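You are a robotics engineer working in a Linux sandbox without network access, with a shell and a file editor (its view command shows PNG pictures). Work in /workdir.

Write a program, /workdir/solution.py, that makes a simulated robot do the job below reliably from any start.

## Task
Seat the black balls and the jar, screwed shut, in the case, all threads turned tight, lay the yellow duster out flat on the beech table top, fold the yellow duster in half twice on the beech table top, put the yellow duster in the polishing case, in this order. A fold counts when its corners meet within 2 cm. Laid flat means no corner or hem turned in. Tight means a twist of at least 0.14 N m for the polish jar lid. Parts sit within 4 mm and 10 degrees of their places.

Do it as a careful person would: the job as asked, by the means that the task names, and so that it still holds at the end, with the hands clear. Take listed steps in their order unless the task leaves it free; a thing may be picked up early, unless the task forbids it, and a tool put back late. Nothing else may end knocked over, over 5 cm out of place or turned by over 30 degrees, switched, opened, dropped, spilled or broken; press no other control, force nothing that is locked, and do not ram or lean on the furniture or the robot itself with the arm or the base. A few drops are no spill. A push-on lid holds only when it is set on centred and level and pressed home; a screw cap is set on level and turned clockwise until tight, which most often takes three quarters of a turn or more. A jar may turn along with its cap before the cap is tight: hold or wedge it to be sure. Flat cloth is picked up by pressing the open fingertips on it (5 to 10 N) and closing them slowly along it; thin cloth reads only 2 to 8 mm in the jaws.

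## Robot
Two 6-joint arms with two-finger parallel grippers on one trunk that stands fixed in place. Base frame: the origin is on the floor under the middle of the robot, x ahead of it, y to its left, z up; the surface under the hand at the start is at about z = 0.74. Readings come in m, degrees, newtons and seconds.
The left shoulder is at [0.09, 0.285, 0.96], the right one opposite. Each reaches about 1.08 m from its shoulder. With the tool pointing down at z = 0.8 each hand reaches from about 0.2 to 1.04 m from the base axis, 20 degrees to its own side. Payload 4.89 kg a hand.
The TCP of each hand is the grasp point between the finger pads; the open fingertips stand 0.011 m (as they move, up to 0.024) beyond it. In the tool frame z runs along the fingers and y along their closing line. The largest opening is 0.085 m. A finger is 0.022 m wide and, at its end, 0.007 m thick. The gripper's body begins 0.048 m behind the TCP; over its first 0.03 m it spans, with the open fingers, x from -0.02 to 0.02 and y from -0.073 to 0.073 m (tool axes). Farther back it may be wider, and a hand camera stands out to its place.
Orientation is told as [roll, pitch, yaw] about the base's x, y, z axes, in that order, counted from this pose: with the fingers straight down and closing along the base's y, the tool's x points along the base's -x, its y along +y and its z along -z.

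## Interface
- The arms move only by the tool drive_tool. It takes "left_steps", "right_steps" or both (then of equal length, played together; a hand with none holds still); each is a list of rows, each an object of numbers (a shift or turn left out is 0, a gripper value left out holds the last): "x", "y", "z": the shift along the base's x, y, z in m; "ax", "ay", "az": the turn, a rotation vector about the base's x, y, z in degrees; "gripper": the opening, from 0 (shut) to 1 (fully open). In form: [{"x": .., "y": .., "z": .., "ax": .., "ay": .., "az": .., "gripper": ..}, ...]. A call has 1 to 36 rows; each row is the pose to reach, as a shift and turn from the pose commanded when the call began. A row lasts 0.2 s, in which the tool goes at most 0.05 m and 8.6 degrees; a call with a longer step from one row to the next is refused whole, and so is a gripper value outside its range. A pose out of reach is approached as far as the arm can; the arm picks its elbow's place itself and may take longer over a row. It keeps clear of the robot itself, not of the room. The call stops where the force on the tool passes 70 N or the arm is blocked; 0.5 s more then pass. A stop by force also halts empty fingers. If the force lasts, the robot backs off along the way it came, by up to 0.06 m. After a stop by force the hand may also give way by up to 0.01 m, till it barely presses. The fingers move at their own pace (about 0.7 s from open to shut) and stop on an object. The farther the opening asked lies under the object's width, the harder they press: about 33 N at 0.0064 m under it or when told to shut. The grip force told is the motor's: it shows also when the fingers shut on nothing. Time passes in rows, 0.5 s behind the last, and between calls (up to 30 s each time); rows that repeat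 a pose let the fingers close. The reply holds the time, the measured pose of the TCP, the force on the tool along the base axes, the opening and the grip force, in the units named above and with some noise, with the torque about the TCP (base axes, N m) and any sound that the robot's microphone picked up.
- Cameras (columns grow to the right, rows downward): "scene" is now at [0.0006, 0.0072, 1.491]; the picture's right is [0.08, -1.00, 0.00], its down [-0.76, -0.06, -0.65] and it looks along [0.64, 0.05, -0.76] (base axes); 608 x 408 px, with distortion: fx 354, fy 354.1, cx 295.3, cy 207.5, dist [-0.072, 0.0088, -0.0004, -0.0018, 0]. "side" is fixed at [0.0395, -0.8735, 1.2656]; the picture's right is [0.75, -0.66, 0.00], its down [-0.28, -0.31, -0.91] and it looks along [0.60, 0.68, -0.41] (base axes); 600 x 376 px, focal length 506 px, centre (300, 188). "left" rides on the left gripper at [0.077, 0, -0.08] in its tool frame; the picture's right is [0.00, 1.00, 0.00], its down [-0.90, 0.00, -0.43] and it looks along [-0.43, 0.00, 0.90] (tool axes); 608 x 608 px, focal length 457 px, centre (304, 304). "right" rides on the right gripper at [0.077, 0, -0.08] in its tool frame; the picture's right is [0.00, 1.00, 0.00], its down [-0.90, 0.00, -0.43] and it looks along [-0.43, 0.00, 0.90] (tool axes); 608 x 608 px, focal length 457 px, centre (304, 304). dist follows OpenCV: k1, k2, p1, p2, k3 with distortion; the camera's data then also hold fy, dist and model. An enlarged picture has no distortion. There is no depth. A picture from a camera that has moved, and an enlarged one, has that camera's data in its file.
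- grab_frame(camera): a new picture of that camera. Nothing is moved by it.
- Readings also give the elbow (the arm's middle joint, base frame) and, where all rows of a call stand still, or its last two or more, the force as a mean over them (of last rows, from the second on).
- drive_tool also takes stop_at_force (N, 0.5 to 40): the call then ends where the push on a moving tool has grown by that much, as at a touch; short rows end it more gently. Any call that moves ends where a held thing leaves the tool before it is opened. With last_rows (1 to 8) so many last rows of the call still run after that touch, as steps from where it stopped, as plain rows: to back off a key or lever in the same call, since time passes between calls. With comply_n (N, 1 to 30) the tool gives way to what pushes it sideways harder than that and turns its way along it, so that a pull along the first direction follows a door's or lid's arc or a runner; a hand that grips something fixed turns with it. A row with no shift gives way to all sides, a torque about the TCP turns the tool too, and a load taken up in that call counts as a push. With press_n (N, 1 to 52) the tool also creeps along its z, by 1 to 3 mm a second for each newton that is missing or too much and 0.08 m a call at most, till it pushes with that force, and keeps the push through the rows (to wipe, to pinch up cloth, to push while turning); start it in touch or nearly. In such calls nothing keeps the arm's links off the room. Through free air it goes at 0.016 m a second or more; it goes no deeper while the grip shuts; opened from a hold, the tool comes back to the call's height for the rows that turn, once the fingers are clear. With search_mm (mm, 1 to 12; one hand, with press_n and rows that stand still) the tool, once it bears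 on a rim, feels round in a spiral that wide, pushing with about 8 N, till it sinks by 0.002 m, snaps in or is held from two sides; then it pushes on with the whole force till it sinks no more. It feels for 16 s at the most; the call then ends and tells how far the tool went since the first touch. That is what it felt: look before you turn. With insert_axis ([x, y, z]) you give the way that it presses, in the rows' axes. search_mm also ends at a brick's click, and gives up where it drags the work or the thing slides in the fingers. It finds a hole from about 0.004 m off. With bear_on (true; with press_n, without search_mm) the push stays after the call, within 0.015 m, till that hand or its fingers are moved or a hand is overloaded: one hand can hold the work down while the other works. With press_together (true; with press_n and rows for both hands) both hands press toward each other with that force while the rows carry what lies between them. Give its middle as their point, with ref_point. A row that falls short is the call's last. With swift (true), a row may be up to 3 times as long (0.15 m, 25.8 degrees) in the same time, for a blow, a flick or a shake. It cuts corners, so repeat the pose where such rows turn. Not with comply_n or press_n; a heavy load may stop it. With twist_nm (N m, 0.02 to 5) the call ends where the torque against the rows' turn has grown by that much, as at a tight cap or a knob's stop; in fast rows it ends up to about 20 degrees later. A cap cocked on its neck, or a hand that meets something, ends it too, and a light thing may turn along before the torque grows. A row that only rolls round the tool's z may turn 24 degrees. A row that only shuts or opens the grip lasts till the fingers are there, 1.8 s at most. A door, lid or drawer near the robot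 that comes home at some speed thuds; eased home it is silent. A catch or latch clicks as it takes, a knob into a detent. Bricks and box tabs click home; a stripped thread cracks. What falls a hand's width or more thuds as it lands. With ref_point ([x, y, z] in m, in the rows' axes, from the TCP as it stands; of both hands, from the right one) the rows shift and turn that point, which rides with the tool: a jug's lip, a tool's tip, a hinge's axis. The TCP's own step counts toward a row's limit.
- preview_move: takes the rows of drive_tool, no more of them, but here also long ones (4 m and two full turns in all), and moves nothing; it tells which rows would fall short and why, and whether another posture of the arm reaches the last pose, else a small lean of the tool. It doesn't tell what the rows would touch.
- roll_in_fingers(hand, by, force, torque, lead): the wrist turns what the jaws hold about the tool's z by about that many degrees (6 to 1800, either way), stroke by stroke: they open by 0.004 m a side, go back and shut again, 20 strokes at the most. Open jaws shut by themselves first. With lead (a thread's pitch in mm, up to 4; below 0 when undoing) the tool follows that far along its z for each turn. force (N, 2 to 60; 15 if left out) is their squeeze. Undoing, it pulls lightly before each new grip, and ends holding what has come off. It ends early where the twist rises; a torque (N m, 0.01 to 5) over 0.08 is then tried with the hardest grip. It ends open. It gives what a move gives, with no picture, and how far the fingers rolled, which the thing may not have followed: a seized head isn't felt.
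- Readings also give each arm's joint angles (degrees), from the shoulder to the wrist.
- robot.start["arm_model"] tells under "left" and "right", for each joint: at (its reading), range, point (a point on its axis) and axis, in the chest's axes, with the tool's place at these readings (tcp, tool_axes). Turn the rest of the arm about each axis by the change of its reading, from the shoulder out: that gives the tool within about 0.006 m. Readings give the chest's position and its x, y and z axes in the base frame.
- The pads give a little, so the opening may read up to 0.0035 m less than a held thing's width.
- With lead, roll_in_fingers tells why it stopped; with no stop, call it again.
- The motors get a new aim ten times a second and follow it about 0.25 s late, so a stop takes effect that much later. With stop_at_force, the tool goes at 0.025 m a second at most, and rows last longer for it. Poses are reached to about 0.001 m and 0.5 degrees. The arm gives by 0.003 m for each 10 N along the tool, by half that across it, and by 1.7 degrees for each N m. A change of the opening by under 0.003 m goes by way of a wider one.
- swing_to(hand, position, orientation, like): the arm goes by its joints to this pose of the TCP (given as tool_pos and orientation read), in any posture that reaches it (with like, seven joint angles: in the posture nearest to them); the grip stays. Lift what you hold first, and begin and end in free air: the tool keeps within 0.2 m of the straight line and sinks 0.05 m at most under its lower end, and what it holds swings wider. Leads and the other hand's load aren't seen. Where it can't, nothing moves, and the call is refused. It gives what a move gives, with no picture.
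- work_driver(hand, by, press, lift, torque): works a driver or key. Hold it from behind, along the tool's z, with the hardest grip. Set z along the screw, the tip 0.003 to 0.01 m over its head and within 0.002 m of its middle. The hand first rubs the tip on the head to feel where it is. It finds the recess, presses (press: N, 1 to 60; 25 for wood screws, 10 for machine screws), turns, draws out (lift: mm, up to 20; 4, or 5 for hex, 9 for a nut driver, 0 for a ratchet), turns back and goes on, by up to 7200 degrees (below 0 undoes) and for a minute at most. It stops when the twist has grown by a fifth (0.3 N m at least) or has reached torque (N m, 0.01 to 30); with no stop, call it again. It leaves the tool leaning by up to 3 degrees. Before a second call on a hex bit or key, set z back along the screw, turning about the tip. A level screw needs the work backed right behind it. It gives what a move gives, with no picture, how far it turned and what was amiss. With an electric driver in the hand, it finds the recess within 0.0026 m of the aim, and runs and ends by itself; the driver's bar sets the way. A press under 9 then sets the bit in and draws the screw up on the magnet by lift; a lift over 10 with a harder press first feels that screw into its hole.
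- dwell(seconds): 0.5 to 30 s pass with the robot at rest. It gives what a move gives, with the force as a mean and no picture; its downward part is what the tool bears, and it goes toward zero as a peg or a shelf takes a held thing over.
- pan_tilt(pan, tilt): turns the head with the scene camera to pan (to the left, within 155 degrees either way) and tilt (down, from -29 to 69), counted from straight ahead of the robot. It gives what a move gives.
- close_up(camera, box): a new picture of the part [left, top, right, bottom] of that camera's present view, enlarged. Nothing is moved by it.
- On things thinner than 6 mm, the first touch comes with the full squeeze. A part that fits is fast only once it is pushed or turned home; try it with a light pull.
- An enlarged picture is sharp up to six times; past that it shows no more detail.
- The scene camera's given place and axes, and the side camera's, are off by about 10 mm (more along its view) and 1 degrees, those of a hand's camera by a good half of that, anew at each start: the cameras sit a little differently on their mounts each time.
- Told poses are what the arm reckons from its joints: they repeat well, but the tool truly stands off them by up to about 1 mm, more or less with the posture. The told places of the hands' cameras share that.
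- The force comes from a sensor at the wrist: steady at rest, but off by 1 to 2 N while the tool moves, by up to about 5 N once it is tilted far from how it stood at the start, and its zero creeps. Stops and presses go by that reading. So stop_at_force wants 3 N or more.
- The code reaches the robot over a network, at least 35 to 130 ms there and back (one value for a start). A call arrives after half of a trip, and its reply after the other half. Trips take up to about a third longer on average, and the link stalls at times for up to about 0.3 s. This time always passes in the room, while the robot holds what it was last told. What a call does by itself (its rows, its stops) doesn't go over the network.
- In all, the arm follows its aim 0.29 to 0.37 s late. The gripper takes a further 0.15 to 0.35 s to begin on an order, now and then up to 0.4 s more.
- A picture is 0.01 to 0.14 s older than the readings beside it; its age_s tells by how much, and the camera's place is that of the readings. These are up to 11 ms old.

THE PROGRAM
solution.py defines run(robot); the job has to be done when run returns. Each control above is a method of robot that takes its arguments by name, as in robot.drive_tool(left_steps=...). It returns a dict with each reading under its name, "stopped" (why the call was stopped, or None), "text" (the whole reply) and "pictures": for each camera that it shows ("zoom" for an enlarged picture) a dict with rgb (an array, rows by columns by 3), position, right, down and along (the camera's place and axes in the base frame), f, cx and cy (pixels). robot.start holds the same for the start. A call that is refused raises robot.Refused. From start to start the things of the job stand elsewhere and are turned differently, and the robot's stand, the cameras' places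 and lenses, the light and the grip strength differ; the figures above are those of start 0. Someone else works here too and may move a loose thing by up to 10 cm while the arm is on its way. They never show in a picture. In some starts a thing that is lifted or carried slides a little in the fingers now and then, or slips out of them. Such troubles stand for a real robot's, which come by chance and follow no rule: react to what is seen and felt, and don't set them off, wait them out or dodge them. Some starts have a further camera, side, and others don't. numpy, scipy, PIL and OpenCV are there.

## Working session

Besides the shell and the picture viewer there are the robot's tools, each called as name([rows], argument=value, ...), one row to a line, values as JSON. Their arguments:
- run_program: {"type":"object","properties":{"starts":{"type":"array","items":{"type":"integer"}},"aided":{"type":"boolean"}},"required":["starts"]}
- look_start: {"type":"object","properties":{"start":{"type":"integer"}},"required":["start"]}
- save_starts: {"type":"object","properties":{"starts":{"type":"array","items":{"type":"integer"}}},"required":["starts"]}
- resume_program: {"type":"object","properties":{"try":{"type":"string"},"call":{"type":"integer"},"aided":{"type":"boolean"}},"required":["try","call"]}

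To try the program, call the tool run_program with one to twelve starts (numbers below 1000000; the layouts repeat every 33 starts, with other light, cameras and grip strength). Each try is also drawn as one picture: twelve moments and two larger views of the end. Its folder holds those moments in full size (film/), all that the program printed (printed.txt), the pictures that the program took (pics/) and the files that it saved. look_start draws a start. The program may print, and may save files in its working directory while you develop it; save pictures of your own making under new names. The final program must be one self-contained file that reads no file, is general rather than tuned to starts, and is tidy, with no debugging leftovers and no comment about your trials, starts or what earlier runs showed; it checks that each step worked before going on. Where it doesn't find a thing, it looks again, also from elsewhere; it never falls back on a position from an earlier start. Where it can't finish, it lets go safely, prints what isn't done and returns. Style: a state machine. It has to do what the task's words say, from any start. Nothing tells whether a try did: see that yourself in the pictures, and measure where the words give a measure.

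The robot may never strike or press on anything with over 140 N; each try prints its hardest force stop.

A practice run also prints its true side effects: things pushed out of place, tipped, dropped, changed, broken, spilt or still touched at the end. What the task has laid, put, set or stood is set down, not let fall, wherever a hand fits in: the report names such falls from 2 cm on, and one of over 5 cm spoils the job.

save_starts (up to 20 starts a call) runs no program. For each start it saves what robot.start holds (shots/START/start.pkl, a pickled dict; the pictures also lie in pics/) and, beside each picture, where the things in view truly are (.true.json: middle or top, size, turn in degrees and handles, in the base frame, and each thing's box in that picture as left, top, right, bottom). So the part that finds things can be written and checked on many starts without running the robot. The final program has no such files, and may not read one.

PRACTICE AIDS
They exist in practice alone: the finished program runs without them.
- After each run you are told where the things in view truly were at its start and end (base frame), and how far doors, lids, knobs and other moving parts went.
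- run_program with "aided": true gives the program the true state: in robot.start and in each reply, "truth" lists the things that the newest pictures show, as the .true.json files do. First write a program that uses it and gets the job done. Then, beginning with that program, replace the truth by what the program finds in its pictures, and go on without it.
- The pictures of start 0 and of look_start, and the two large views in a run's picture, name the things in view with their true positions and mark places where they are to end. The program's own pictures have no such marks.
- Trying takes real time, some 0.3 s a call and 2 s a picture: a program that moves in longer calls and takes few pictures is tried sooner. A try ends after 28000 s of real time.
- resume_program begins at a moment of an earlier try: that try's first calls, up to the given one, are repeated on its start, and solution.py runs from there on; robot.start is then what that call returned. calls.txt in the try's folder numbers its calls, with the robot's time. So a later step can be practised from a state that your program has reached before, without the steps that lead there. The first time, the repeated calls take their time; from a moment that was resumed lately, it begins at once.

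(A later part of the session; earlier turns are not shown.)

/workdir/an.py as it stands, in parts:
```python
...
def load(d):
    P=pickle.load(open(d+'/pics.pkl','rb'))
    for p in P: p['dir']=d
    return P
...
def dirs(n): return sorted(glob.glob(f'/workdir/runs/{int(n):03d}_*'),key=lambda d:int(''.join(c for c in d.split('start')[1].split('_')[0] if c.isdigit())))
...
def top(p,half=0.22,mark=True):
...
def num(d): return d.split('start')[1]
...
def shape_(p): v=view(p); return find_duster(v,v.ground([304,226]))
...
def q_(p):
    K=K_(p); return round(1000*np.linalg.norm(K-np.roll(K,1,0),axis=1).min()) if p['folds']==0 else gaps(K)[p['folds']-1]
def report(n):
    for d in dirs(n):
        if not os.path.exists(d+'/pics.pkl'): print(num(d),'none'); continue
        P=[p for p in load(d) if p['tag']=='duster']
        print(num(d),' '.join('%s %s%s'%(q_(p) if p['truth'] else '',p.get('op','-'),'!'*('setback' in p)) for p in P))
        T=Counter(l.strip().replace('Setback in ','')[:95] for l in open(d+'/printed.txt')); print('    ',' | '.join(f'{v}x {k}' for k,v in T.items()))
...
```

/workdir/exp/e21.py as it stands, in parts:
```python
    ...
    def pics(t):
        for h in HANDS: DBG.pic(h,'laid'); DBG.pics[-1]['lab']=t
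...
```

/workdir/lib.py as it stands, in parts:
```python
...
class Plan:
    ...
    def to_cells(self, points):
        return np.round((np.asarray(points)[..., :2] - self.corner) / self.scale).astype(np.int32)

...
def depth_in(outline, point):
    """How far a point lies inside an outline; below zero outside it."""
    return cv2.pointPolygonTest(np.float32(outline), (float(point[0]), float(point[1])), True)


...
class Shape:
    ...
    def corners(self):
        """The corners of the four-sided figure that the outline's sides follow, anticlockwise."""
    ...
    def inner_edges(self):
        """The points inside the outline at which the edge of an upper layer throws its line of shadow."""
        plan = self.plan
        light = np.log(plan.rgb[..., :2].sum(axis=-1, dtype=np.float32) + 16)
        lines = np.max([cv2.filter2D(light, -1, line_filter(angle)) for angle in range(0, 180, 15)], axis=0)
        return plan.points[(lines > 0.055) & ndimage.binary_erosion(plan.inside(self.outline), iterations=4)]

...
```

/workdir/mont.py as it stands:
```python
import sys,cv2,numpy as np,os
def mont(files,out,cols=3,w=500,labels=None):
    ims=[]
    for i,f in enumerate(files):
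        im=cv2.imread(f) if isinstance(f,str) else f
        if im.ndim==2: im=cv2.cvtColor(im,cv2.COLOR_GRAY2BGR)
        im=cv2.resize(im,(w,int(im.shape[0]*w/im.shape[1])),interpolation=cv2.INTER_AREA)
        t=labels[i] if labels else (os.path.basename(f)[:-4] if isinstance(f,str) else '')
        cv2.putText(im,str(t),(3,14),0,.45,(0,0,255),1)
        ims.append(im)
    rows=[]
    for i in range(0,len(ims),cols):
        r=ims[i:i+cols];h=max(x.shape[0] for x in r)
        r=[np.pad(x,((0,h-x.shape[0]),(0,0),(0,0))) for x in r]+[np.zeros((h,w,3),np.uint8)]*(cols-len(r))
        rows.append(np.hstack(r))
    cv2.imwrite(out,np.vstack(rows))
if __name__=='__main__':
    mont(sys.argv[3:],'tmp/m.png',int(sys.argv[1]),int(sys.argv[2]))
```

```bash
cd /workdir; python3 -c "
from an import *
report(58)" | cut -c1-700; grep -n 'passed its limit' runs/058_start208/log.txt | head -1 | cut -c1-20; L=$(grep -n 'passed its limit' runs/058_start208/log.txt | head -1 | cut -d: -f1); sed -n "$((L-28)),$((L+14))p" runs/058_start208/log.txt | cut -c1-330
```

```text
198 57 slide 32 pair 137 slide 142 pair 91 slide 126 pair 172 slide 155 pair 236 smooth 241 tug 240 slide 140 pair 195 slide 192 pair 272 tug 285 pair 277 tug 289 fold1 6 slide 9 fold2 8 single! 2 single 48 slide 53 pair 270 -
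     1x laying the duster flat: the fingers have no hold of the duster | 1x CUT
200 125 slide 125 pair! 128 slide 132 pair 219 slide 221 pair 256 smooth 259 pair 279 smooth 283 tug 289 fold1 12 slide 13 fold2 9 single 44 slide 45 pair 64 slide 55 pair 287 tug 289 pair 281 smooth 281 tug 290 fold1 5 slide 9 fold2 6 single! 2 single 30 -
     1x seating the jar: the jar is no longer where it was seen | 2x laying the duster flat: the fingers have no hold of the duster | 1x CUT
202 112 slide 113 pair 72 slide 72 pair 204 pair 284 smooth 287 fold1 15 slide 11 fold2 10 slide 9 stow 12 -
     1x seating the jar: the jar slid in the fingers | 1x The job is done.
205 75 slide 129 pair 173 slide 171 pair 144 slide 146 pair 262 slide 272 pair 281 tug 289 fold1 13 slide 14 fold2 8 slide 7 stow 11 -
     1x screwing the jar shut: the lid slid in the fingers | 1x The job is done.
208 91 slide 91 pair 137 slide 133 pair 281 tug 286 fold1 11 slide 10 fold2 10 slide 9 stow 109 single!
     1x laying the duster flat: stopped in row 5 (right hand): the force on the tool passed its limit a | 1x looking at the duster: stopped in row 5 (right hand): the force on the tool passed its limit at | 131x looking at the duster: stopped in row 4 (right hand): the force on the tool passed its limit at | 26x looking at the duster: stopped in row 3 (right hand): the force on the tool passed its limit at | 1x looking at the duster: stopped in row 1 (right hand): the force on the tool passed its limit at | 1x Not done: looking at the duster and what follows it.
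211 99 pair 129 slide 126 pair 196 slide 177 pair 273 smooth 273 tug 277 tug 275 tug 279 tug 277 fold1 9 slide 8 fold2 6 slide 6 stow 5 -
     1x The job is done.
214 99 pair 111 slide 85 pair 286 fold1 8 slide 10 fold2 8 slide 8 stow 11 -
     1x The job is done.
217 95 pair 129 slide 133 pair 199 pair 202 pair 282 tug 289 fold1 6 slide 6 fold2 12 slide 13 stow 11 -
     1x The job is done.
220 106 pair 84 pair 123 slide 134 pair 281 smooth 281 tug 281 tug 279 tug 280 tug 280 fold1 9 slide 13 fold2 11 single 20 pair! 64 pair 80 slide 84 pair 272 smooth 280 tug 286 pair 281 tug 287 fold1 5 slide 6 fold2 18 slide 18 stow 9 -
     1x laying the duster flat: the fingers have no hold of the duster | 1x The job is done.
223 94 slide 114 pair 139 slide 147 pair 199 slide 96 pair 256 smooth 282 tug 283 tug 285 slide 205 pair 214 smooth 220 slide 209 pair 264 smooth 275 tug 286 fold1 14 slide 24 fold2 29 single 23 slide 20 pair 31 slide 34 pair 272 smooth 197 -
     1x CUT
226 70 pair! 100 slide 102 pair 235 slide 215 pair 260 slide 260 pair 261 slide 263 pair 247 pair 272 tug 288 fold1 7 slide 10 fold2 16 single 9 pair 78 slide 86 pair! 83 pair 79 slide 78 pair 230 pair 290 fold1 8 slide 8 fold2 13 slide 13 stow 19 -
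     2x laying the duster flat: the fingers have no hold of the duster | 1x The job is done.
229 109 slide 103 pair 106 slide 112 pair 284 smooth 278 tug 284 fold1 18 slide 35 fold2 28 single 39 slide 54 pair 98 single 152 slide 145 pair! 134 pair 105 single 105 slide 100 slide 101 pair 165 slide 152 pair 133 slide 128 pair! 118 -
     1x seating the balls: the fingers met something beside the ball | 2x laying the duster flat: the fingers have no hold of the duster | 1x CUT
420:#303 t634.5   . 
#284 t600.4 NOTE widths 0.0037
#285 t603.1   . drive_tool {'right_steps': 10} r [0.4224, -0.5561, 0.824] [-94.5, 0.0, 0.1] w 0.0037 g 42.5000 F [0.4, 0.2, -0.1] Tz -0.0300 
#285 t603.1 NOTE widths 0.0037
#286 t603.1   . grab_frame {'camera': 'right'} pic 51
#286 t603.1 TRUE laid [[0.458, -0.438, 0.741], [0.46, -0.442, 0.742], [0.452, -0.438, 0.741], [0.449, -0.448, 0.749]] open 0.1300 top 0.8290 {}
#287 t607.5   . drive_tool {'right_steps': 18} r [0.4196, -0.7337, 0.7793] [-88.8, 0.2, -0.5] w 0.0037 g 42.7000 F [0.0, 0.3, 0.5] Tz -0.0400 
#287 t607.5 NOTE widths 0.0037
#288 t607.5   . grab_frame {'camera': 'right'} pic 52
#288 t607.5 TRUE laid [[0.41, -0.585, 0.747], [0.412, -0.591, 0.748], [0.401, -0.59, 0.747], [0.408, -0.6, 0.75]] open 0.1900 top 0.7840 {}
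#289 t609.1   . drive_tool {'right_steps': 12, 'stop_at_force': 4.0} r [0.42, -0.7342, 0.7737] [-88.8, 0.2, -0.5] w 0.0037 g 43.6000 F [0.0, 0.2, 1.2] Tz -0.0400 stopped in row 5 (right hand): the force on the tool changed by as much as was asked; the commanded pose now lies on the row's line, as far along as the tool got
#290 t610.8   . drive_tool {'right_steps': 5, 'press_n': 5} r [0.4199, -0.7342, 0.7728] [-88.8, 0.2, -0.6] w 0.0037 g 43.1000 F [0.1, 0.2, 4.7] Tz -0.0500 
#291 t614.7   . drive_tool {'right_steps': 12, 'press_n': 5} r [0.4198, -0.7336, 0.7601] [-88.8, 0.1, 0.0] w 0.0844 g 0.1000 F [0.1, 0.3, -0.1] Tz -0.0200 
#292 t616.8   . drive_tool {'right_steps': 3, 'press_n': 5} r [0.4194, -0.7341, 0.7602] [-88.8, -0.6, -0.3] w 0.0833 g 6.4000 F [-2.0, -0.2, 12.5] Tz -0.0100 
#293 t618.2   . drive_tool {'right_steps': 4} r [0.4198, -0.7333, 0.835] [-88.9, 0.3, -0.3] w 0.0812 g 0.0000 F [-0.3, 0.0, -0.5] Tz -0.0400 
#293 t618.2 STATE INSPECT
#294 t621.0   . drive_tool {'left_steps': 10, 'right_steps': 10} l [0.4744, 0.1779, 1.0403] [-14.2, -0.1, 0.3] w 0.0851 g 0.1000 F [-0.4, -0.2, 0.3] Tz 0.0000 r [0.4326, -0.7027, 1.1643] [-53.9, -7.1, 9.8] w 0.0851 g 0.0000 F [-0.6, 0.6, -0.4] Tz -0.0900 
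#295 t622.0   . dwell {'seconds': 0.5} 
#296 t622.0   . grab_frame {'camera': 'right'} pic 53
#297 t624.1   . drive_tool {'left_steps': 6, 'right_steps': 6} l [0.4743, 0.1783, 1.0395] [-14.2, 0.1, -0.3] w 0.0851 g 0.0000 F [-0.2, -0.1, 0.4] Tz 0.0000 r [0.5074, -0.8486, 1.1646] [-56.1, -6.6, 9.9] w 0.0851 g 0.0000 F [-0.3, 1.2, 0.1] Tz -0.0500 
#298 t625.1   . dwell {'seconds': 0.5} 
#299 t625.1   . grab_frame {'camera': 'right'} pic 54
#300 t627.0   . drive_tool {'left_steps': 5, 'right_steps': 5} l [0.474, 0.1783, 1.0402] [-14.2, 0.1, -0.3] w 0.0851 g 0.0000 F [-0.7, 0.3, 0.7] Tz -0.0200 r [0.5556, -0.961, 1.1642] [-57.8, -3.5, 5.2] w 0.0851 g 0.0000 F [-0.4, 0.6, -0.1] Tz -0.0600 
#301 t628.0   . dwell {'seconds': 0.5} 
#302 t628.0   . grab_frame {'camera': 'right'} pic 55
#302 t628.0 TRUE seen [[0.618, -0.897, 1.001], [0.594, -0.894, 1.005], [0.545, -0.927, 1.017], [0.527, -0.941, 1.041]] open 0.1300 top 1.1730 {}
#302 t628.0 NOTE folds 2 cover 1.6457
#302 t628.0 STATE SPREAD
#302 t628.0 NOTE op single picks [[0.8192, -0.7777]] cost 1.6765
#303 t634.5   . drive_tool {'left_steps': 12, 'right_steps': 12} l [0.4735, 0.178, 1.0407] [-13.9, 0.3, -0.2] w 0.0363 g 0.0000 F [-0.6, -0.2, 0.6] Tz -0.0100 r [0.5973, -0.9366, 1.1158] [-52.7, -3.0, 4.1] w 0.0347 g 0.0000 F [-0.8, 0.4, 0.8] Tz -0.0500 stops so far: 1, the hardest at 70 N|stopped in row 5 (right hand): the forc
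#303 t634.5 NOTE setback stopped in row 5 (right hand): the force on the tool passed its limit at 70 N (the readings are from after the stop); the commanded pose is now the measured one
#303 t634.5 STATE INSPECT
#304 t637.1   . drive_tool {'left_steps': 5, 'right_steps': 5} l [0.4741, 0.1776, 1.0399] [-14.0, 0.2, -0.1] w 0.0851 g 0.1000 F [-0.3, -0.2, 0.7] Tz 0.0100 r [0.5867, -0.9721, 1.1335] [-52.8, 1.4, -5.2] w 0.0851 g 0.1000 F [-3.2, 5.7, -5.3] Tz 0.0700 stops so far: 2, the hardest at 77 N|stopped in row 5 (right hand): the force 
#304 t637.1 NOTE setback stopped in row 5 (right hand): the force on the tool passed its limit at 77 N (the readings are from after the stop); the commanded pose is now the measured one
#304 t637.1 STATE INSPECT
#305 t638.4   . drive_tool {'left_steps': 4, 'right_steps': 4} l [0.4741, 0.1772, 1.0401] [-14.0, 0.2, -0.1] w 0.0851 g 0.1000 F [-0.3, -0.4, 0.4] Tz -0.0200 r [0.5845, -0.9802, 1.1338] [-52.8, 2.7, -7.8] w 0.0851 g 0.0000 F [-6.4, 4.7, 1.6] Tz 0.0300 stops so far: 3, the hardest at 81 N|stopped in row 4 (right hand): the force 
#305 t638.4 NOTE setback stopped in row 4 (right hand): the force on the tool passed its limit at 81 N (the readings are from after the stop); the commanded pose is now the measured one
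#305 t638.4 STATE INSPECT
#306 t639.6   . drive_tool {'left_steps': 4, 'right_steps': 4} l [0.4743, 0.1781, 1.0397] [-14.0, 0.2, -0.1] w 0.0851 g 0.1000 F [-0.5, 0.2, 0.6] Tz 0.0000 r [0.5792, -0.9887, 1.1382] [-53.3, 3.3, -9.3] w 0.0851 g 0.0000 F [-3.0, 4.2, -3.3] Tz 0.0700 stops so far: 4, the hardest at 83 N|stopped in row 4 (right hand): the force o
#306 t639.6 NOTE setback stopped in row 4 (right hand): the force on the tool passed its limit at 83 N (the readings are from after the stop); the commanded pose is now the measured one
#306 t639.6 STATE INSPECT
#307 t640.9   . drive_tool {'left_steps': 4, 'right_steps': 4} l [0.4741, 0.1784, 1.0402] [-14.0, 0.3, -0.2] w 0.0851 g 0.1000 F [-0.8, 0.5, 0.7] Tz 0.0000 r [0.577, -0.9937, 1.1388] [-53.7, 3.6, -10.8] w 0.0851 g 0.0000 F [-7.4, 7.8, 4.7] Tz 0.1000 stops so far: 5, the hardest at 83 N|stopped in row 4 (right hand): the force on
#307 t640.9 NOTE setback stopped in row 4 (right hand): the force on the tool passed its limit at 80 N (the readings are from after the stop); the commanded pose is now the measured one
#307 t640.9 STATE INSPECT
```

View /workdir/runs/058_start208/film.png

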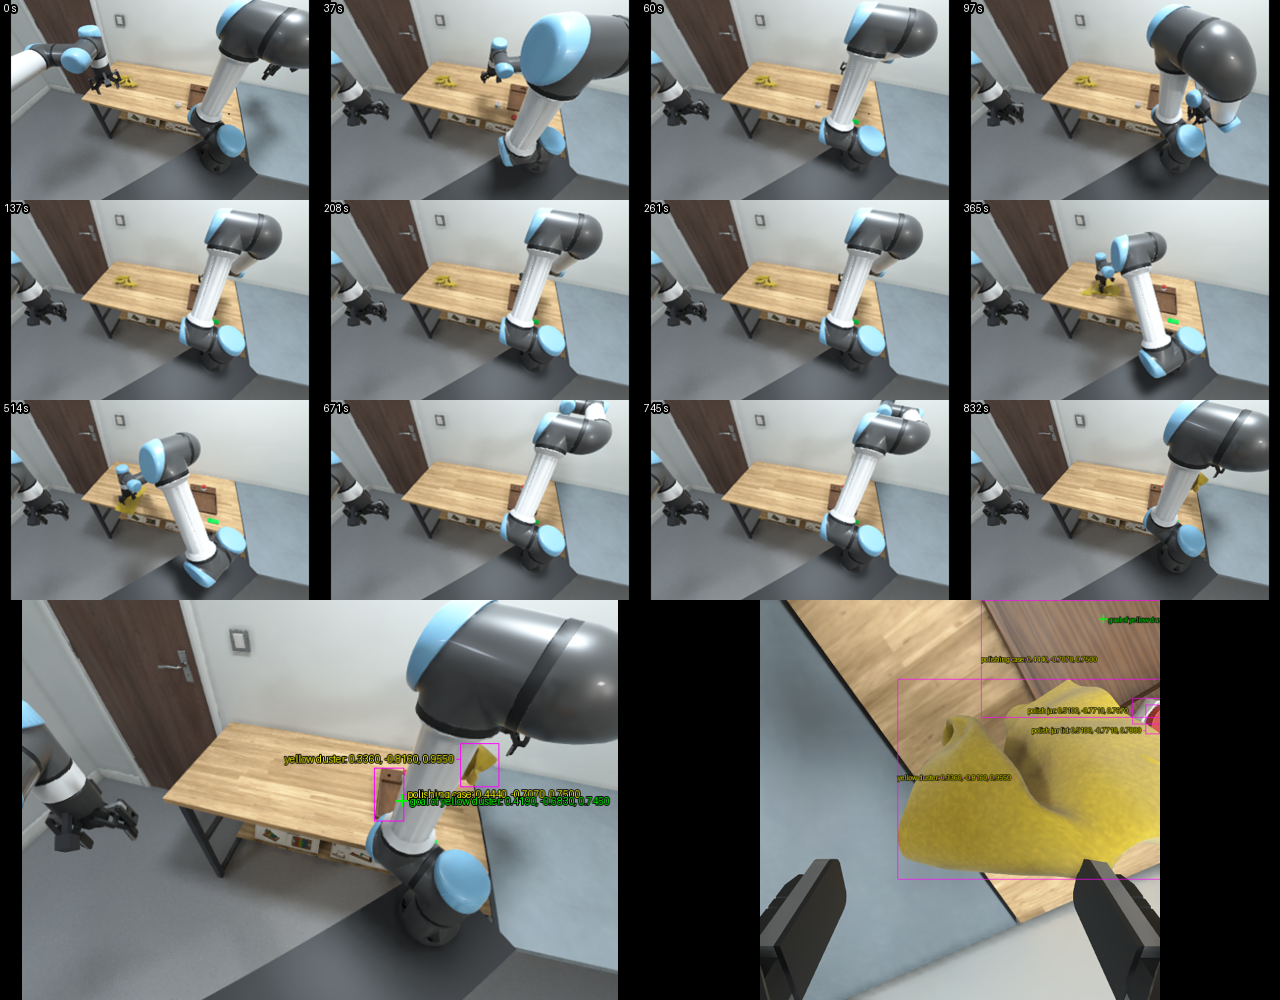

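```bash
cd /workdir && cat > tmp/h1.py <<'E'
from an import *
N=int(os.environ.get('N',58))
ims=[];lab=[]
for d in dirs(N):
    P=[p for p in load(d) if p['tag']=='duster']
    for a,b in zip(P,P[1:]):
        if b['folds']==2 and (a.get('op')=='fold2' or b.get('op')=='single') and b['truth']:
            ims.append(top(b,.125)); lab.append('%s #%d %s %s'%(num(d),b['n'],q_(b),b.get('op')))
            print(lab[-1],a.get('op'),np.round(b.get('sides',np.zeros(4))*1000),round(b.get('dent',0)*1000,1),round(b.get('step',0)*1000,1),round(b['cover'],3))
mont(ims,'tmp/m.png',7,250,lab)
E
python3 - < tmp/h1.py
```

```text
198 #445 8 single fold2 [146. 147. 148. 148.] 1.7 21.8 0.252
200 #342 9 single fold2 [145. 146. 149. 150.] 2.6 35.7 0.253
200 #511 6 single fold2 [146. 147. 148. 148.] 1.9 17.5 0.253
202 #323 10 slide fold2 [145. 147. 147. 150.] 3.1 0.0 0.253
205 #365 8 slide fold2 [145. 146. 147. 150.] 2.1 0.0 0.252
208 #262 10 slide fold2 [146. 150. 150. 152.] 5.2 6.5 0.26
208 #302 109 single stow [0. 0. 0. 0.] 0 0 1.646
211 #342 6 slide fold2 [145. 147. 147. 149.] 6.0 0.0 0.251
214 #249 8 slide fold2 [145. 151. 152. 152.] 1.8 4.0 0.261
217 #303 12 slide fold2 [146. 146. 147. 151.] 0.6 2.2 0.254
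220 #319 11 single fold2 [143. 146. 150. 150.] 0.7 29.3 0.252
220 #509 18 slide fold2 [146. 147. 150. 157.] 2.0 10.3 0.261
223 #439 29 single fold2 [147. 150. 150. 154.] 4.7 20.6 0.262
226 #351 16 single fold2 [144. 147. 148. 150.] 0.9 24.5 0.252
226 #529 13 slide fold2 [147. 147. 148. 151.] 2.2 7.3 0.254
229 #321 28 single fold2 [145. 147. 149. 153.] 6.4 38.7 0.255
```

View /workdir/tmp/m.png

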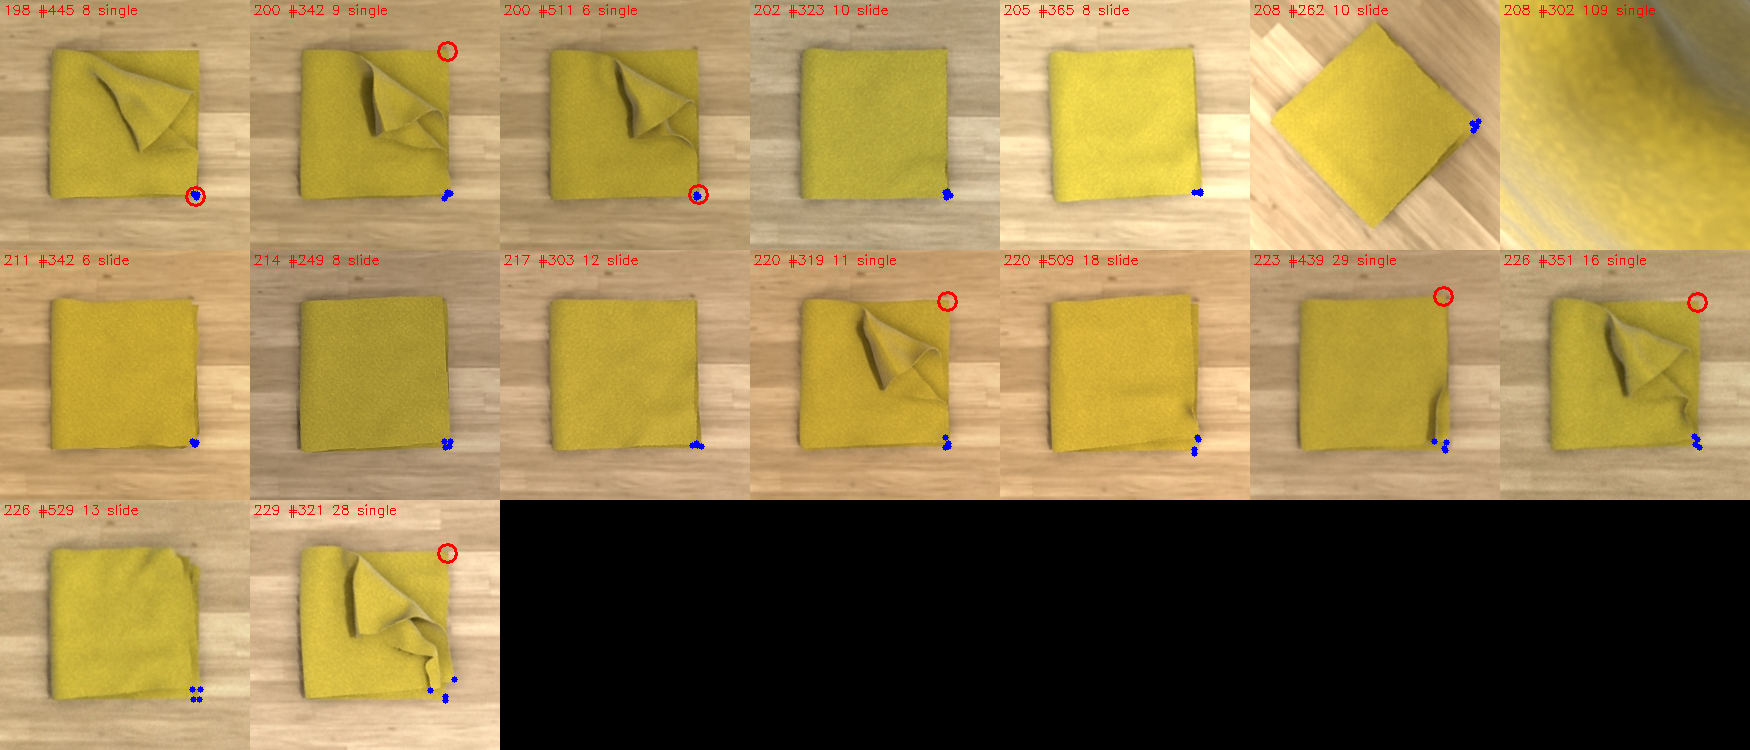

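```bash
cd /workdir && for n in 049 050 051 052 053 054 055; do d=$(ls -d runs/${n}_*); echo == $d; grep -n 'OFF_MIDDLE =\|OFF_MIDDLE=\|arc = \|(0.8, 0\.\|SWERVE\|OFF=' $d/solution.py | cut -c1-150; tail -4 $d/printed.txt | cut -c1-200; done; cat exp/e30.py; cat tmp/g9.py
```

```text
== runs/049_start182
1575:            arc = ((0, 0, first), (0.04, 0.12, 0.75 * first), (0.2, 0.28, 22), (0.5, 0.38, 0), (0.8, 0.28, -22),
  File "solution.py", line 796, in find_table
    views = [View(rig.robot.start["pictures"]["scene"])]
                  ~~~~~~~~~~~~~~~~~~~~~~~~~~~^^^^^^^^^
KeyError: 'scene'
== runs/050_start182
1363:OVERHANG, BRINK_GAP, OFF_MIDDLE = 0.028, 0.005, 0.028
1575:            arc = ((0, 0, first), (0.04, 0.12, 0.75 * first), (0.2, 0.28, 22), (0.5, 0.38, 0), (0.8, 0.28, -22),
1893:    OFF_MIDDLE=OFFX
True gap 12 [[1, 71, 1], [-2, 69, 1], [-4, 72, 0], [3, 74, 10]] [0.146 0.147 0.148 0.15 ]
== runs/051_start182
1363:OVERHANG, BRINK_GAP, OFF_MIDDLE = 0.028, 0.005, 0.028
1575:            arc = ((0, 0, first), (0.04, 0.12, 0.75 * first), (0.2, 0.28, 22), (0.5, 0.38, 0), (0.8, 0.28, -22),
1893:    OFF_MIDDLE=OFFX
True gap 35 [[7, 40, 4], [0, 69, 1], [-3, 73, 0], [5, 70, 12]] [0.145 0.146 0.148 0.149]
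== runs/052_start182
1363:OVERHANG, BRINK_GAP, OFF_MIDDLE = 0.028, 0.005, 0.028
1575:            arc = ((0, 0, first), (0.04, 0.12, 0.75 * first), (0.2, 0.28, 22), (0.5, 0.38, 0), (0.8, 0.28, -22),
1893:    OFF_MIDDLE=OFFX
True gap 12 [[4, 75, 0], [-1, 70, 1], [-4, 72, 0], [3, 80, 6]] [0.145 0.148 0.149 0.152]
== runs/053_start182
1363:OVERHANG, BRINK_GAP, OFF_MIDDLE = 0.028, 0.005, 0.04
1576:            arc = ARC(first)
1893:    OFF_MIDDLE=OFFX
True gap 14 [[2, 69, 1], [-2, 68, 1], [-5, 72, 0], [3, 72, 11]] [0.146 0.146 0.147 0.15 ]
== runs/054_start182
1363:OVERHANG, BRINK_GAP, OFF_MIDDLE = 0.028, 0.005, 0.04
1576:            arc = ARC(first)
1893:    OFF_MIDDLE=OFFX
1905:OFFX=0.030; ZOOM=0; ARC = lambda first: ((0, 0, 0, first), (0.04, 0, 0.12, 0.75 * first), (0.2, 0, 0.28, 22), (0.5, 0.015, 0.37, 0), (0.8, 0.035,
True gap 34 [[4, 41, 9], [1, 69, 1], [-2, 73, 0], [4, 70, 13]] [0.145 0.145 0.148 0.151]
== runs/055_start182
1363:OVERHANG, BRINK_GAP, OFF_MIDDLE = 0.028, 0.005, 0.04
1576:            arc = ARC(first)
1893:    OFF_MIDDLE=OFFX
1905:OFFX=0.040; ZOOM=0; ARC = lambda first: ((0, 0, 0, first), (0.04, 0, 0.12, 0.75 * first), (0.2, 0, 0.28, 22), (0.5, 0.01, 0.36, 0), (0.8, 0.022, 
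True gap 14 [[3, 66, 3], [2, 70, 1], [-2, 73, 0], [3, 69, 13]] [0.146 0.147 0.148 0.15 ]
def run(robot):
    global OFF_MIDDLE
    rig,b,f=RESTORE(robot,SNAP); F=f.fingers
    OFF_MIDDLE=OFFX
    c=F.carry
    def carry(move,first=2,last=None,**k):
        for a,z in ((3,8),(8,10),(10,12),(12,14),(14,None)):
            rig.move_all({h:r[a:z] for h,r in move.routes.items()},**k); DBG.zoom(f.place,half=.2); DBG.pic(next(iter(move.routes)),'laid')
    if ZOOM: F.carry=carry; rig.call('pan_tilt',pan=bearing(f.place),tilt=45)
    try:
        s=f.see(); p=DBG.seen; f.fold_twice(s); s=f.see(); ok=s.is_folded(f.spines)
        inner,outer=p['picks']; fr=Frame(inner,bearing(outer-inner))
        K=np.array(DBG.truth('yellow duster')[0]['own_corners']); l=np.c_[fr.to_local(K),K[:,2]-.741]
        print(ok,'gap',round(1000*cdist(K,K).max()),np.round(l*1000).astype(int).tolist(),np.round(DBG.seen.get('sides',0),3))
    finally: DBG.save()
OFFX=0.030; ZOOM=1
from an import *
ims=[];lab=[]
for n in (43,44,48):
 for d in dirs(n):
    if not os.path.exists(d+'/pics.pkl'): continue
    A=load(d)
    P=[p for p in A if p['tag']=='duster']
    for p,q in zip(P,P[1:]):
        if p.get('op')=='fold2' and 'setback' not in p and q['folds']==2:
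            inner,outer=p['picks']; fr=Frame(inner,bearing(np.array(outer)-inner))
            K0,K1=K_(p),K_(q)
            l0=np.c_[fr.to_local(K0),K0[:,2]-.741]; l1=np.c_[fr.to_local(K1),K1[:,2]-.741]
            sg=np.sign(l0[:,1].mean()); l0[:,1]*=sg; l1[:,1]*=sg
            o=np.argsort(l0[:,0]); 
            a=o[:2][np.argsort(l0[o[:2],2])]; 
            b=[ [j for j in o[2:] if (j-i)%2][0] for i in a][::-1]
            o=list(a)+b
            L=[x for x in A if x['tag']=='laid' and p['n']<x['n']<q['n']]
            l2=np.c_[fr.to_local(K_(L[0])),K_(L[0])[:,2]-.741]*(1,sg,1) if L else l1
            f=lambda l:' '.join('%4d,%3d,%2d'%tuple(np.round(1000*l[i])) for i in o)
            print(n,num(d),p['n'],'gap',gaps(K1)[1],'|',f(l0),'|',f(l2)[24:],'|',f(l1),'w',p['widths'][0])
            if gaps(K1)[1]>16:
                ims+=[top(p,.19),view(L[0]).rgb[...,::-1].copy(),top(q,.1)];lab+=[f"{num(d)} #{p['n']}",'',f"{q_(q)}"]
mont(ims,'tmp/m.png',6,320,lab)
```

```bash
cd /workdir && for n in 050 051 052 053 054 055; do tail -1 runs/${n}_*/solution.py | cut -c1-250; done; sed -i 's/for n in (43,44,48)/for n in (43,44,48,58)/; s/if gaps(K1)\[1\]>16:/if n<58:/; s/ims+=\[top(p,.19).*/ims+=[top(q,.1)];lab+=[f"{num(d)} {q_(q)}"]/; s/^mont.*//' tmp/g9.py; cat >> tmp/g9.py <<'E'
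for n in range(50,56):
    q=[p for p in load(dirs(n)[0]) if p['tag']=='duster'][-1]; ims.append(top(q,.1)); lab.append('R%d %d'%(n,q_(q)))
mont(ims,'tmp/m.png',11,160,lab)
E
python3 - < tmp/g9.py
```

```text
OFFX=0.030
OFFX=0.0
OFFX=0.045
OFFX=0.030; ZOOM=1
OFFX=0.030; ZOOM=0; ARC = lambda first: ((0, 0, 0, first), (0.04, 0, 0.12, 0.75 * first), (0.2, 0, 0.28, 22), (0.5, 0.015, 0.37, 0), (0.8, 0.035, 0.26, -22), (0.98, 0.014, 0.11, -45), (1, 0.001, 0, -52))
OFFX=0.040; ZOOM=0; ARC = lambda first: ((0, 0, 0, first), (0.04, 0, 0.12, 0.75 * first), (0.2, 0, 0.28, 22), (0.5, 0.01, 0.36, 0), (0.8, 0.022, 0.23, -15), (0.98, 0.012, 0.10, -42), (1, 0.003, 0, -52))
43 100 271 gap 8 |    1, 69, 0    8, 70, 1  294, 69,-8  293, 72,-12 |   -2, 65, 1    2, 68, 3 |    1, 70, 0    6, 70, 1   -1, 66, 1    3, 70, 3 w [0.0019]
43 102 329 gap 18 |   -1, 72, 0   10, 64,18  286, 71,-13  284, 71,-12 |   -1, 64,15   10, 60,11 |   -1, 72, 0    6, 69,11    0, 65,16   10, 64,12 w [0.0019]
43 105 347 gap 167 |    4, 67, 2   -4, 55,10  282, 73,-8  282, 75,-27 |   39, 56,31  145,124, 0 |    3, 67, 1   -6, 55, 9   34, 55,32  145,125, 0 w [0.0016]
43 105 464 gap 37 |    2, 73, 2    9, 64,16  288, 65,19  285, 71,-17 |   21, 38, 2    7, 59, 8 |    1, 72, 1    6, 66,13   19, 40, 2    7, 61,10 w [0.0024]
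43 107 217 gap 14 |   -4, 72, 0    4, 72, 2  286, 72,-19  283, 70,-15 |    1, 67,11    8, 66, 7 |   -4, 72, 0    3, 72, 2   -1, 68, 6    8, 68, 5 w [0.0019]
43 112 251 gap 14 |   -2, 74, 0    5, 68,13  292, 73,-8  288, 71,-12 |    2, 68,10   10, 66,16 |   -2, 74, 0    3, 70, 9    1, 69,10    8, 70, 9 w [0.0019]
43 116 325 gap 12 |   -2, 72, 2    6, 67, 4  292, 72,-3  290, 74,-7 |    2, 66, 5    7, 69, 6 |   -3, 73, 0    3, 67, 1    1, 68, 6    6, 71, 7 w [0.002]
43 122 365 gap 20 |    1, 63, 0   11, 74, 0  285, 70,-23  290, 65,12 |   10, 65,30    3, 54, 3 |   -2, 64, 0    8, 75, 0    1, 67,14    1, 56, 2 w [0.002]
43 124 345 gap 15 |   -3, 72, 0    7, 69,10  287, 69,-13  286, 74,-13 |   -1, 60,10    8, 69, 8 |   -3, 72, 0    6, 70,10   -1, 62,11    9, 71, 9 w [0.002]
43 127 248 gap 13 |    0, 71, 0    2, 67, 2  289, 69,-16  285, 70,-22 |    2, 63,11    5, 68,11 |    0, 72, 0    2, 68, 2    1, 64,10    5, 70,10 w [0.0021]
44 133 329 gap 21 |   -1, 67, 0   -1, 50, 9  288, 73,-3  292, 74,-9 |    4, 67, 3    6, 69, 4 |   -1, 68, 0   -3, 52, 3    5, 68, 2    6, 71, 6 w [0.002]
44 135 283 gap 10 |    5, 72, 0    3, 68,15  287, 71, 7  293, 72,-13 |    8, 66, 5    3, 68, 6 |    4, 73, 0    0, 71, 4   10, 69, 3    5, 70, 5 w [0.002]
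44 137 258 gap 17 |   -1, 70, 0    3, 72, 0  282, 70,-27  294, 64,-1 |   41, 64,28    5, 60,13 |    0, 70, 0    4, 72, 0    2, 69,17    4, 64,11 w [0.0025]
44 137 470 gap 41 |   12, 75, 4   -6, 39, 9  284, 68,-4  290, 69,-28 |   11, 66, 5   30, 69,21 |   12, 75, 5  -10, 40, 3   11, 67, 3   -2, 66,13 w [0.0027]
44 137 593 gap 21 |   -2, 71, 0   17, 69, 1  294, 69,-13  288, 71,-11 |   -5, 55, 2   11, 66, 4 |   -2, 72, 0   11, 71, 1   -5, 57, 1   11, 66, 2 w [0.002]
44 139 379 gap 112 |   -2, 73, 0   17, 73, 2  296, 70, 5  293, 73,-5 |    5, 67, 4   56,-14,22 |   -2, 73, 0   16, 74, 1    7, 69, 1   62,-19, 4 w [0.0019]
44 142 339 gap 21 |    2, 72, 0    5, 74, 4  283, 68,-16  285, 66,-21 |    9, 64,14    1, 55,17 |    2, 73, 0    5, 74, 0    5, 65,12   -1, 58,12 w [0.0028]
44 144 377 gap 11 |   -1, 73, 0    4, 71, 1  292, 70,-14  290, 72,-16 |    1, 62, 2   10, 65, 9 |   -2, 73, 0    2, 72, 1    0, 67, 2    8, 69, 4 w [0.0021]
44 147 298 gap 11 |   -4, 72, 0    1, 71, 1  291, 69,-6  288, 70,-13 |    0, 62, 2    5, 67, 3 |   -4, 73, 0    1, 71, 1    0, 63, 2    6, 69, 3 w [0.002]
44 152 292 gap 13 |   -2, 73, 0    5, 70, 3  296, 70, 0  294, 71,-6 |   -3, 64, 3    5, 68, 9 |   -4, 73, 0    3, 71, 3   -3, 66, 4    4, 70,10 w [0.002]
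44 152 557 gap 13 |   -2, 72, 0    8, 69, 6  291, 72,-12  290, 70,-16 |   -1, 69, 6    6, 63, 8 |   -5, 72, 0    3, 71, 4   -2, 70, 6    5, 67, 6 w [0.002]
44 156 492 gap 13 |    0, 69, 0    2, 69, 1  289, 70,-13  287, 72,-15 |   -1, 62, 4   10, 68, 4 |    0, 69, 0    1, 70, 0    0, 65, 3   11, 71, 5 w [0.0019]
44 161 344 gap 14 |   -1, 69, 0    7, 63,17  290, 67,-10  287, 71,-12 |    3, 65,10   10, 70,10 |   -1, 69, 0    5, 67, 6    3, 66, 8   10, 71, 8 w [0.002]
48 165 371 gap 24 |    1, 74, 0    9, 73, 4  292, 65,-6  291, 69,-15 |    5, 53, 2    9, 57,22 |   -1, 74, 0    6, 73, 4    3, 52, 2    7, 62,19 w [0.002]
48 165 609 gap 19 |    0, 74, 0    7, 71, 1  294, 70,-15  284, 70,-16 |   -5, 62, 3   12, 67, 9 |   -2, 75, 0    4, 72, 1   -6, 63, 1   11, 68, 9 w [0.002]
48 167 601 gap 8 |    0, 71, 0    1, 67, 1  292, 68,-6  288, 68,-18 |    4, 63, 2    8, 72, 5 |    0, 71, 0    0, 68, 1    3, 64, 2    7, 71, 3 w [0.0024]
48 169 304 gap 8 |    2, 71, 0    2, 68, 2  289, 68,-9  290, 72,-13 |    2, 62, 2    5, 67, 3 |    0, 71, 0   -1, 69, 1    1, 63, 2    4, 70, 4 w [0.0019]
48 169 438 gap 10 |    2, 72, 0    5, 68, 1  289, 69,-10  289, 71,-13 |    3, 64,10    9, 64, 9 |    2, 72, 0    4, 68, 1    3, 66, 8    8, 70, 8 w [0.0019]
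48 171 298 gap 13 |   -1, 72, 0    9, 71, 2  292, 72,-13  290, 72,-13 |   -2, 66,12    7, 67,10 |   -1, 72, 0    6, 72, 1   -2, 67,10    7, 70, 9 w [0.0019]
48 173 276 gap 6 |   -2, 71, 0    1, 70, 1  293, 71,-3  293, 73,-9 |    1, 64, 2    2, 68, 5 |   -2, 71, 0    1, 70, 1    1, 66, 2    3, 71, 3 w [0.002]
48 175 335 gap 12 |    5, 70, 0    7, 74, 0  287, 71,-20  286, 71,-15 |    8, 67,17    7, 67,13 |    4, 70, 0    4, 74, 0    7, 69,11    5, 68,10 w [0.002]
48 178 626 gap 15 |   -2, 72, 0   -2, 69, 1  292, 68,-4  289, 68,-9 |    5, 65, 3   10, 66, 4 |   -3, 72, 0   -1, 70, 1    6, 68, 2   11, 69, 3 w [0.0019]
48 182 245 gap 34 |   -1, 72, 0    3, 65, 1  294, 73, 1  294, 73,-7 |   10, 39, 4    7, 70,12 |   -1, 72, 0    2, 68, 1   10, 40, 4    7, 70,12 w [0.0019]
48 182 607 gap 109 |   -3, 73, 0    2, 69, 1  291, 72,-2  292, 73,-7 |    5, 68, 4   58,-15,19 |   -3, 73, 0    2, 69, 1    5, 69, 2   61,-16, 2 w [0.0019]
48 193 302 gap 19 |   -1, 71, 0    6, 73, 0  289, 63,-25  284, 69,10 |    2, 60,21   15, 68, 2 |   -1, 71, 0    6, 74, 0    0, 63,10   16, 70, 2 w [0.002]
48 196 370 gap 17 |    8, 73, 2   -2, 74, 3  287, 68,-10  296, 66,-7 |   11, 66, 3   -6, 59, 5 |    3, 74, 2   -5, 74, 2    8, 68, 4   -8, 62, 2 w [0.0029]
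58 198 433 gap 8 |    3, 73, 0    2, 70, 4  289, 73,-1  290, 74,-10 |    8, 67,12    7, 69,20 |    2, 73, 0    1, 69, 2    5, 68, 3    4, 69, 7 w [0.0023]
58 200 330 gap 9 |    5, 72, 0    4, 67,12  291, 74,-8  293, 74,-17 |    9, 68,20    4, 66,26 |    4, 72, 0    1, 68, 4    1, 66, 5   -1, 67, 6 w [0.0023]
58 200 499 gap 6 |    1, 71, 0    3, 73, 0  289, 76,-16  291, 76,-7 |   11, 71,26    7, 70,13 |    0, 72, 0    2, 73, 0    3, 72, 5    2, 70, 2 w [0.002]
58 202 311 gap 10 |   -3, 69, 0    4, 63, 1  294, 67,-1  293, 74,-10 |    8, 66,21    6, 72,24 |   -4, 69, 0    1, 66, 1    0, 65, 5    1, 71, 8 w [0.0019]
58 205 353 gap 8 |   -2, 70, 0    5, 66,12  295, 72,-6  290, 71,-10 |    3, 68,16    8, 68,23 |   -6, 69, 0   -5, 67, 1   -3, 68, 1    1, 68, 3 w [0.0019]
58 208 250 gap 10 |    2, 70, 4   10, 69,10  292, 73,-16  287, 67,-18 |    4, 69,24    5, 63,24 |   -1, 71, 1    5, 71, 4   -5, 68, 6    1, 65, 6 w [0.0021]
58 211 330 gap 6 |    7, 61, 7    4, 67,11  293, 70,-8  289, 72,-10 |    9, 67,20   10, 67,21 |    5, 64, 6    2, 67,10    1, 65,10    3, 67,10 w [0.002]
58 214 237 gap 8 |    6, 70, 0    1, 70, 1  293, 67,-5  295, 69,-15 |   12, 63,19    5, 64,25 |    5, 71, 0    1, 70, 0    6, 65, 2    0, 65, 3 w [0.002]
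58 217 291 gap 12 |   -3, 70, 0    2, 69, 4  291, 72,-8  289, 74,-8 |    8, 68,18   11, 70,22 |   -5, 71, 0   -1, 70, 3    0, 68, 4    5, 69, 7 w [0.002]
58 220 307 gap 11 |    1, 72, 0    3, 73, 0  293, 69,-21  291, 66,-8 |    4, 66,27   11, 62,20 |    0, 72, 0    3, 73, 0    1, 68, 7    3, 62, 2 w [0.0023]
58 220 497 gap 18 |    3, 75, 0    3, 71, 3  289, 69,-16  288, 72,-21 |   10, 63,21   11, 62,21 |    4, 76, 0    4, 72, 1    1, 62, 6    2, 60, 7 w [0.0023]
58 223 427 gap 29 |    3, 75, 0    5, 72, 3  291, 68,-9  275, 71,-27 |    7, 68,22   29, 67, 8 |    4, 76, 0    5, 73, 3    3, 67, 4   17, 66,24 w [0.0023]
58 226 339 gap 16 |    1, 70, 0    5, 68, 3  294, 68,-10  289, 70,-19 |    6, 64,17    9, 60,21 |    0, 71, 0    4, 68, 3    2, 63, 4    6, 60,10 w [0.0104]
58 226 517 gap 13 |   -3, 72, 2    4, 69, 5  298, 66,-6  292, 65,-8 |    7, 63,24    8, 62,23 |   -4, 72, 1    2, 72, 2   -5, 62, 3    4, 62, 5 w [0.002]
58 229 309 gap 28 |    1, 73, 0    1, 70, 2  294, 61,10  288, 71,-23 |    6, 58,22   23, 66,11 |    4, 77, 0    4, 73, 1   -5, 56, 4   20, 67, 9 w [0.0029]
```

View /workdir/tmp/m.png

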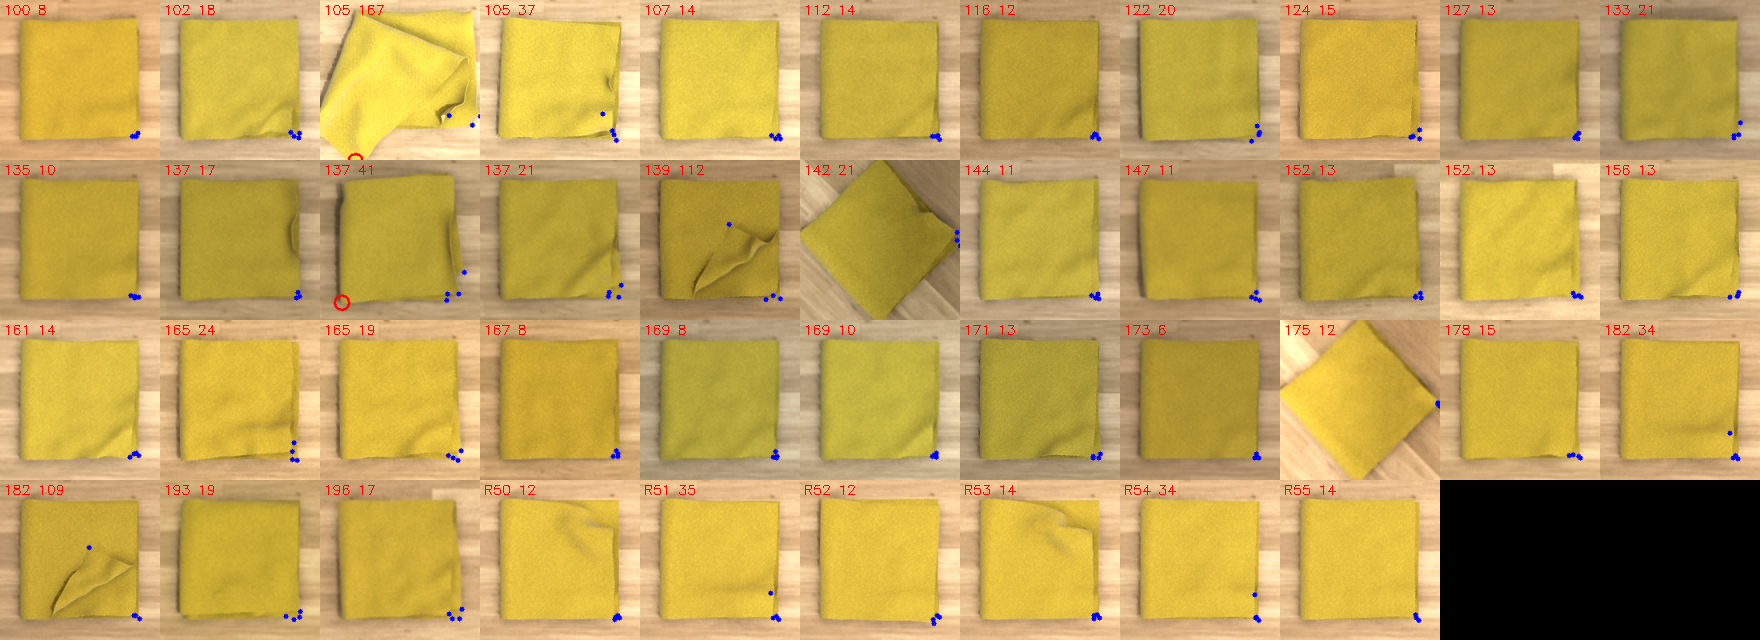

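```bash
cd /workdir && cat > tmp/x.py <<'E'
from an import *
ims=[];lab=[];o=[]
for n in (44,48,50,53,58):
  for d in dirs(n):
    if not os.path.exists(d+'/pics.pkl'): continue
    P=[p for p in load(d) if p['tag']=='duster']
    for a,b in zip(P,P[1:]):
        if b['folds']==2 and b['cover']<.4:
            s=shape_(b); C=s.corners(); E=s.inner_edges(); D=np.array([depth_in(C,e) for e in E])
            k=(D>.015).sum(),(D>.025).sum()
            o.append('%s:%s %d/%d'%(num(d),a.get('op'),*k))
            if a.get('op')=='stow': o[-1]+=str(a.get('widths')[0])
            if k[0]>0 or n in(50,53) or b['n']==529:
                pl=s.plan; im=pl.rgb[...,::-1].copy(); c=pl.to_cells(E); im[c[:,1],c[:,0]]=(0,0,255); u,v=pl.to_cells(s.centre)
                ims.append(np.ascontiguousarray(im[v-110:v+110,u-110:u+110].transpose(1,0,2)[::-1,::-1])); lab.append(o[-1][:22])
print(' | '.join(o))
mont(ims,'tmp/m.png',8,220,lab)
E
python3 - < tmp/x.py; grep -h 'op fold2' runs/058_start{200,220,226,229}/log.txt | cut -c1-30
```

```text
133:fold2 0/0 | 133:slide 0/0 | 133:stow 0/0[0.0024] | 135:fold2 0/0 | 135:slide 0/0 | 135:stow 0/0[0.0032] | 137:fold2 0/0 | 137:slide 0/0 | 137:stow 319/192[0.002] | 137:fold2 0/0 | 137:fold2 0/0 | 137:slide 0/0 | 137:stow 71/0[0.0065] | 139:fold2 598/406 | 139:slide 350/221 | 139:stow 312/210[0.0037] | 142:fold2 0/0 | 142:slide 0/0 | 142:stow 198/21[0.0028] | 144:fold2 0/0 | 144:slide 0/0 | 144:stow 91/3[0.0061] | 147:fold2 0/0 | 147:slide 0/0 | 147:stow 0/0[0.0032] | 152:fold2 0/0 | 152:slide 0/0 | 152:stow 0/0[0.004] | 152:fold2 0/0 | 152:slide 0/0 | 152:stow 0/0[0.0044] | 156:fold2 0/0 | 156:slide 0/0 | 156:slide 0/0 | 156:stow 0/0[0.0041] | 161:fold2 0/0 | 161:slide 0/0 | 161:stow 0/0[0.0041] | 165:fold2 0/0 | 165:slide 0/0 | 165:stow 6/0[0.0036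] | 165:fold2 0/0 | 165:slide 0/0 | 165:stow 0/0[0.0041] | 167:fold2 0/0 | 167:slide 0/0 | 167:stow 0/0[0.0032] | 169:fold2 0/0 | 169:slide 0/0 | 169:stow 0/0[0.0067] | 169:fold2 0/0 | 169:slide 0/0 | 169:stow 0/0[0.0037] | 171:fold2 0/0 | 171:slide 0/0 | 171:stow 21/0[0.0032] | 173:fold2 0/0 | 173:slide 0/0 | 173:stow 0/0[0.0036] | 175:fold2 0/0 | 175:slide 0/0 | 175:stow 0/0[0.0052] | 178:fold2 0/0 | 178:slide 0/0 | 178:stow 0/0[0.0032] | 182:fold2 0/0 | 182:slide 0/0 | 182:stow 0/0[0.0037] | 182:fold2 509/351 | 193:fold2 0/0 | 193:slide 0/0 | 193:stow 0/0[0.0056] | 196:fold2 0/0 | 196:slide 0/0 | 182:fold2 23/10 | 182:fold2 70/40 | 198:fold2 693/538 | 200:fold2 838/676 | 200:fold2 745/578 | 202:fold2 0/0 | 202:slide 0/0 | 202:stow 18/13[0.0035] | 205:fold2 0/0 | 205:slide 0/0 | 205:stow 0/0[0.0072] | 208:fold2 0/0 | 208:slide 0/0 | 211:fold2 0/0 | 211:slide 0/0 | 211:stow 29/29[0.004] | 214:fold2 0/0 | 214:slide 0/0 | 214:stow 0/0[0.0036] | 217:fold2 0/0 | 217:slide 0/0 | 217:stow 0/0[0.0061] | 220:fold2 702/566 | 220:fold2 0/0 | 220:slide 0/0 | 220:stow 0/0[0.0039] | 223:fold2 131/0 | 226:fold2 745/581 | 226:fold2 0/0 | 226:slide 0/0 | 226:stow 0/0[0.0069] | 229:fold2 1318/1024
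#330 t656.1 NOTE op fold2 pick
#499 t1068.4 NOTE op fold2 pic
#307 t641.8 NOTE op fold2 pick
#497 t1103.7 NOTE op fold2 pic
#339 t728.2 NOTE op fold2 pick
#517 t1172.7 NOTE op fold2 pic
#309 t632.8 NOTE op fold2 pick
```

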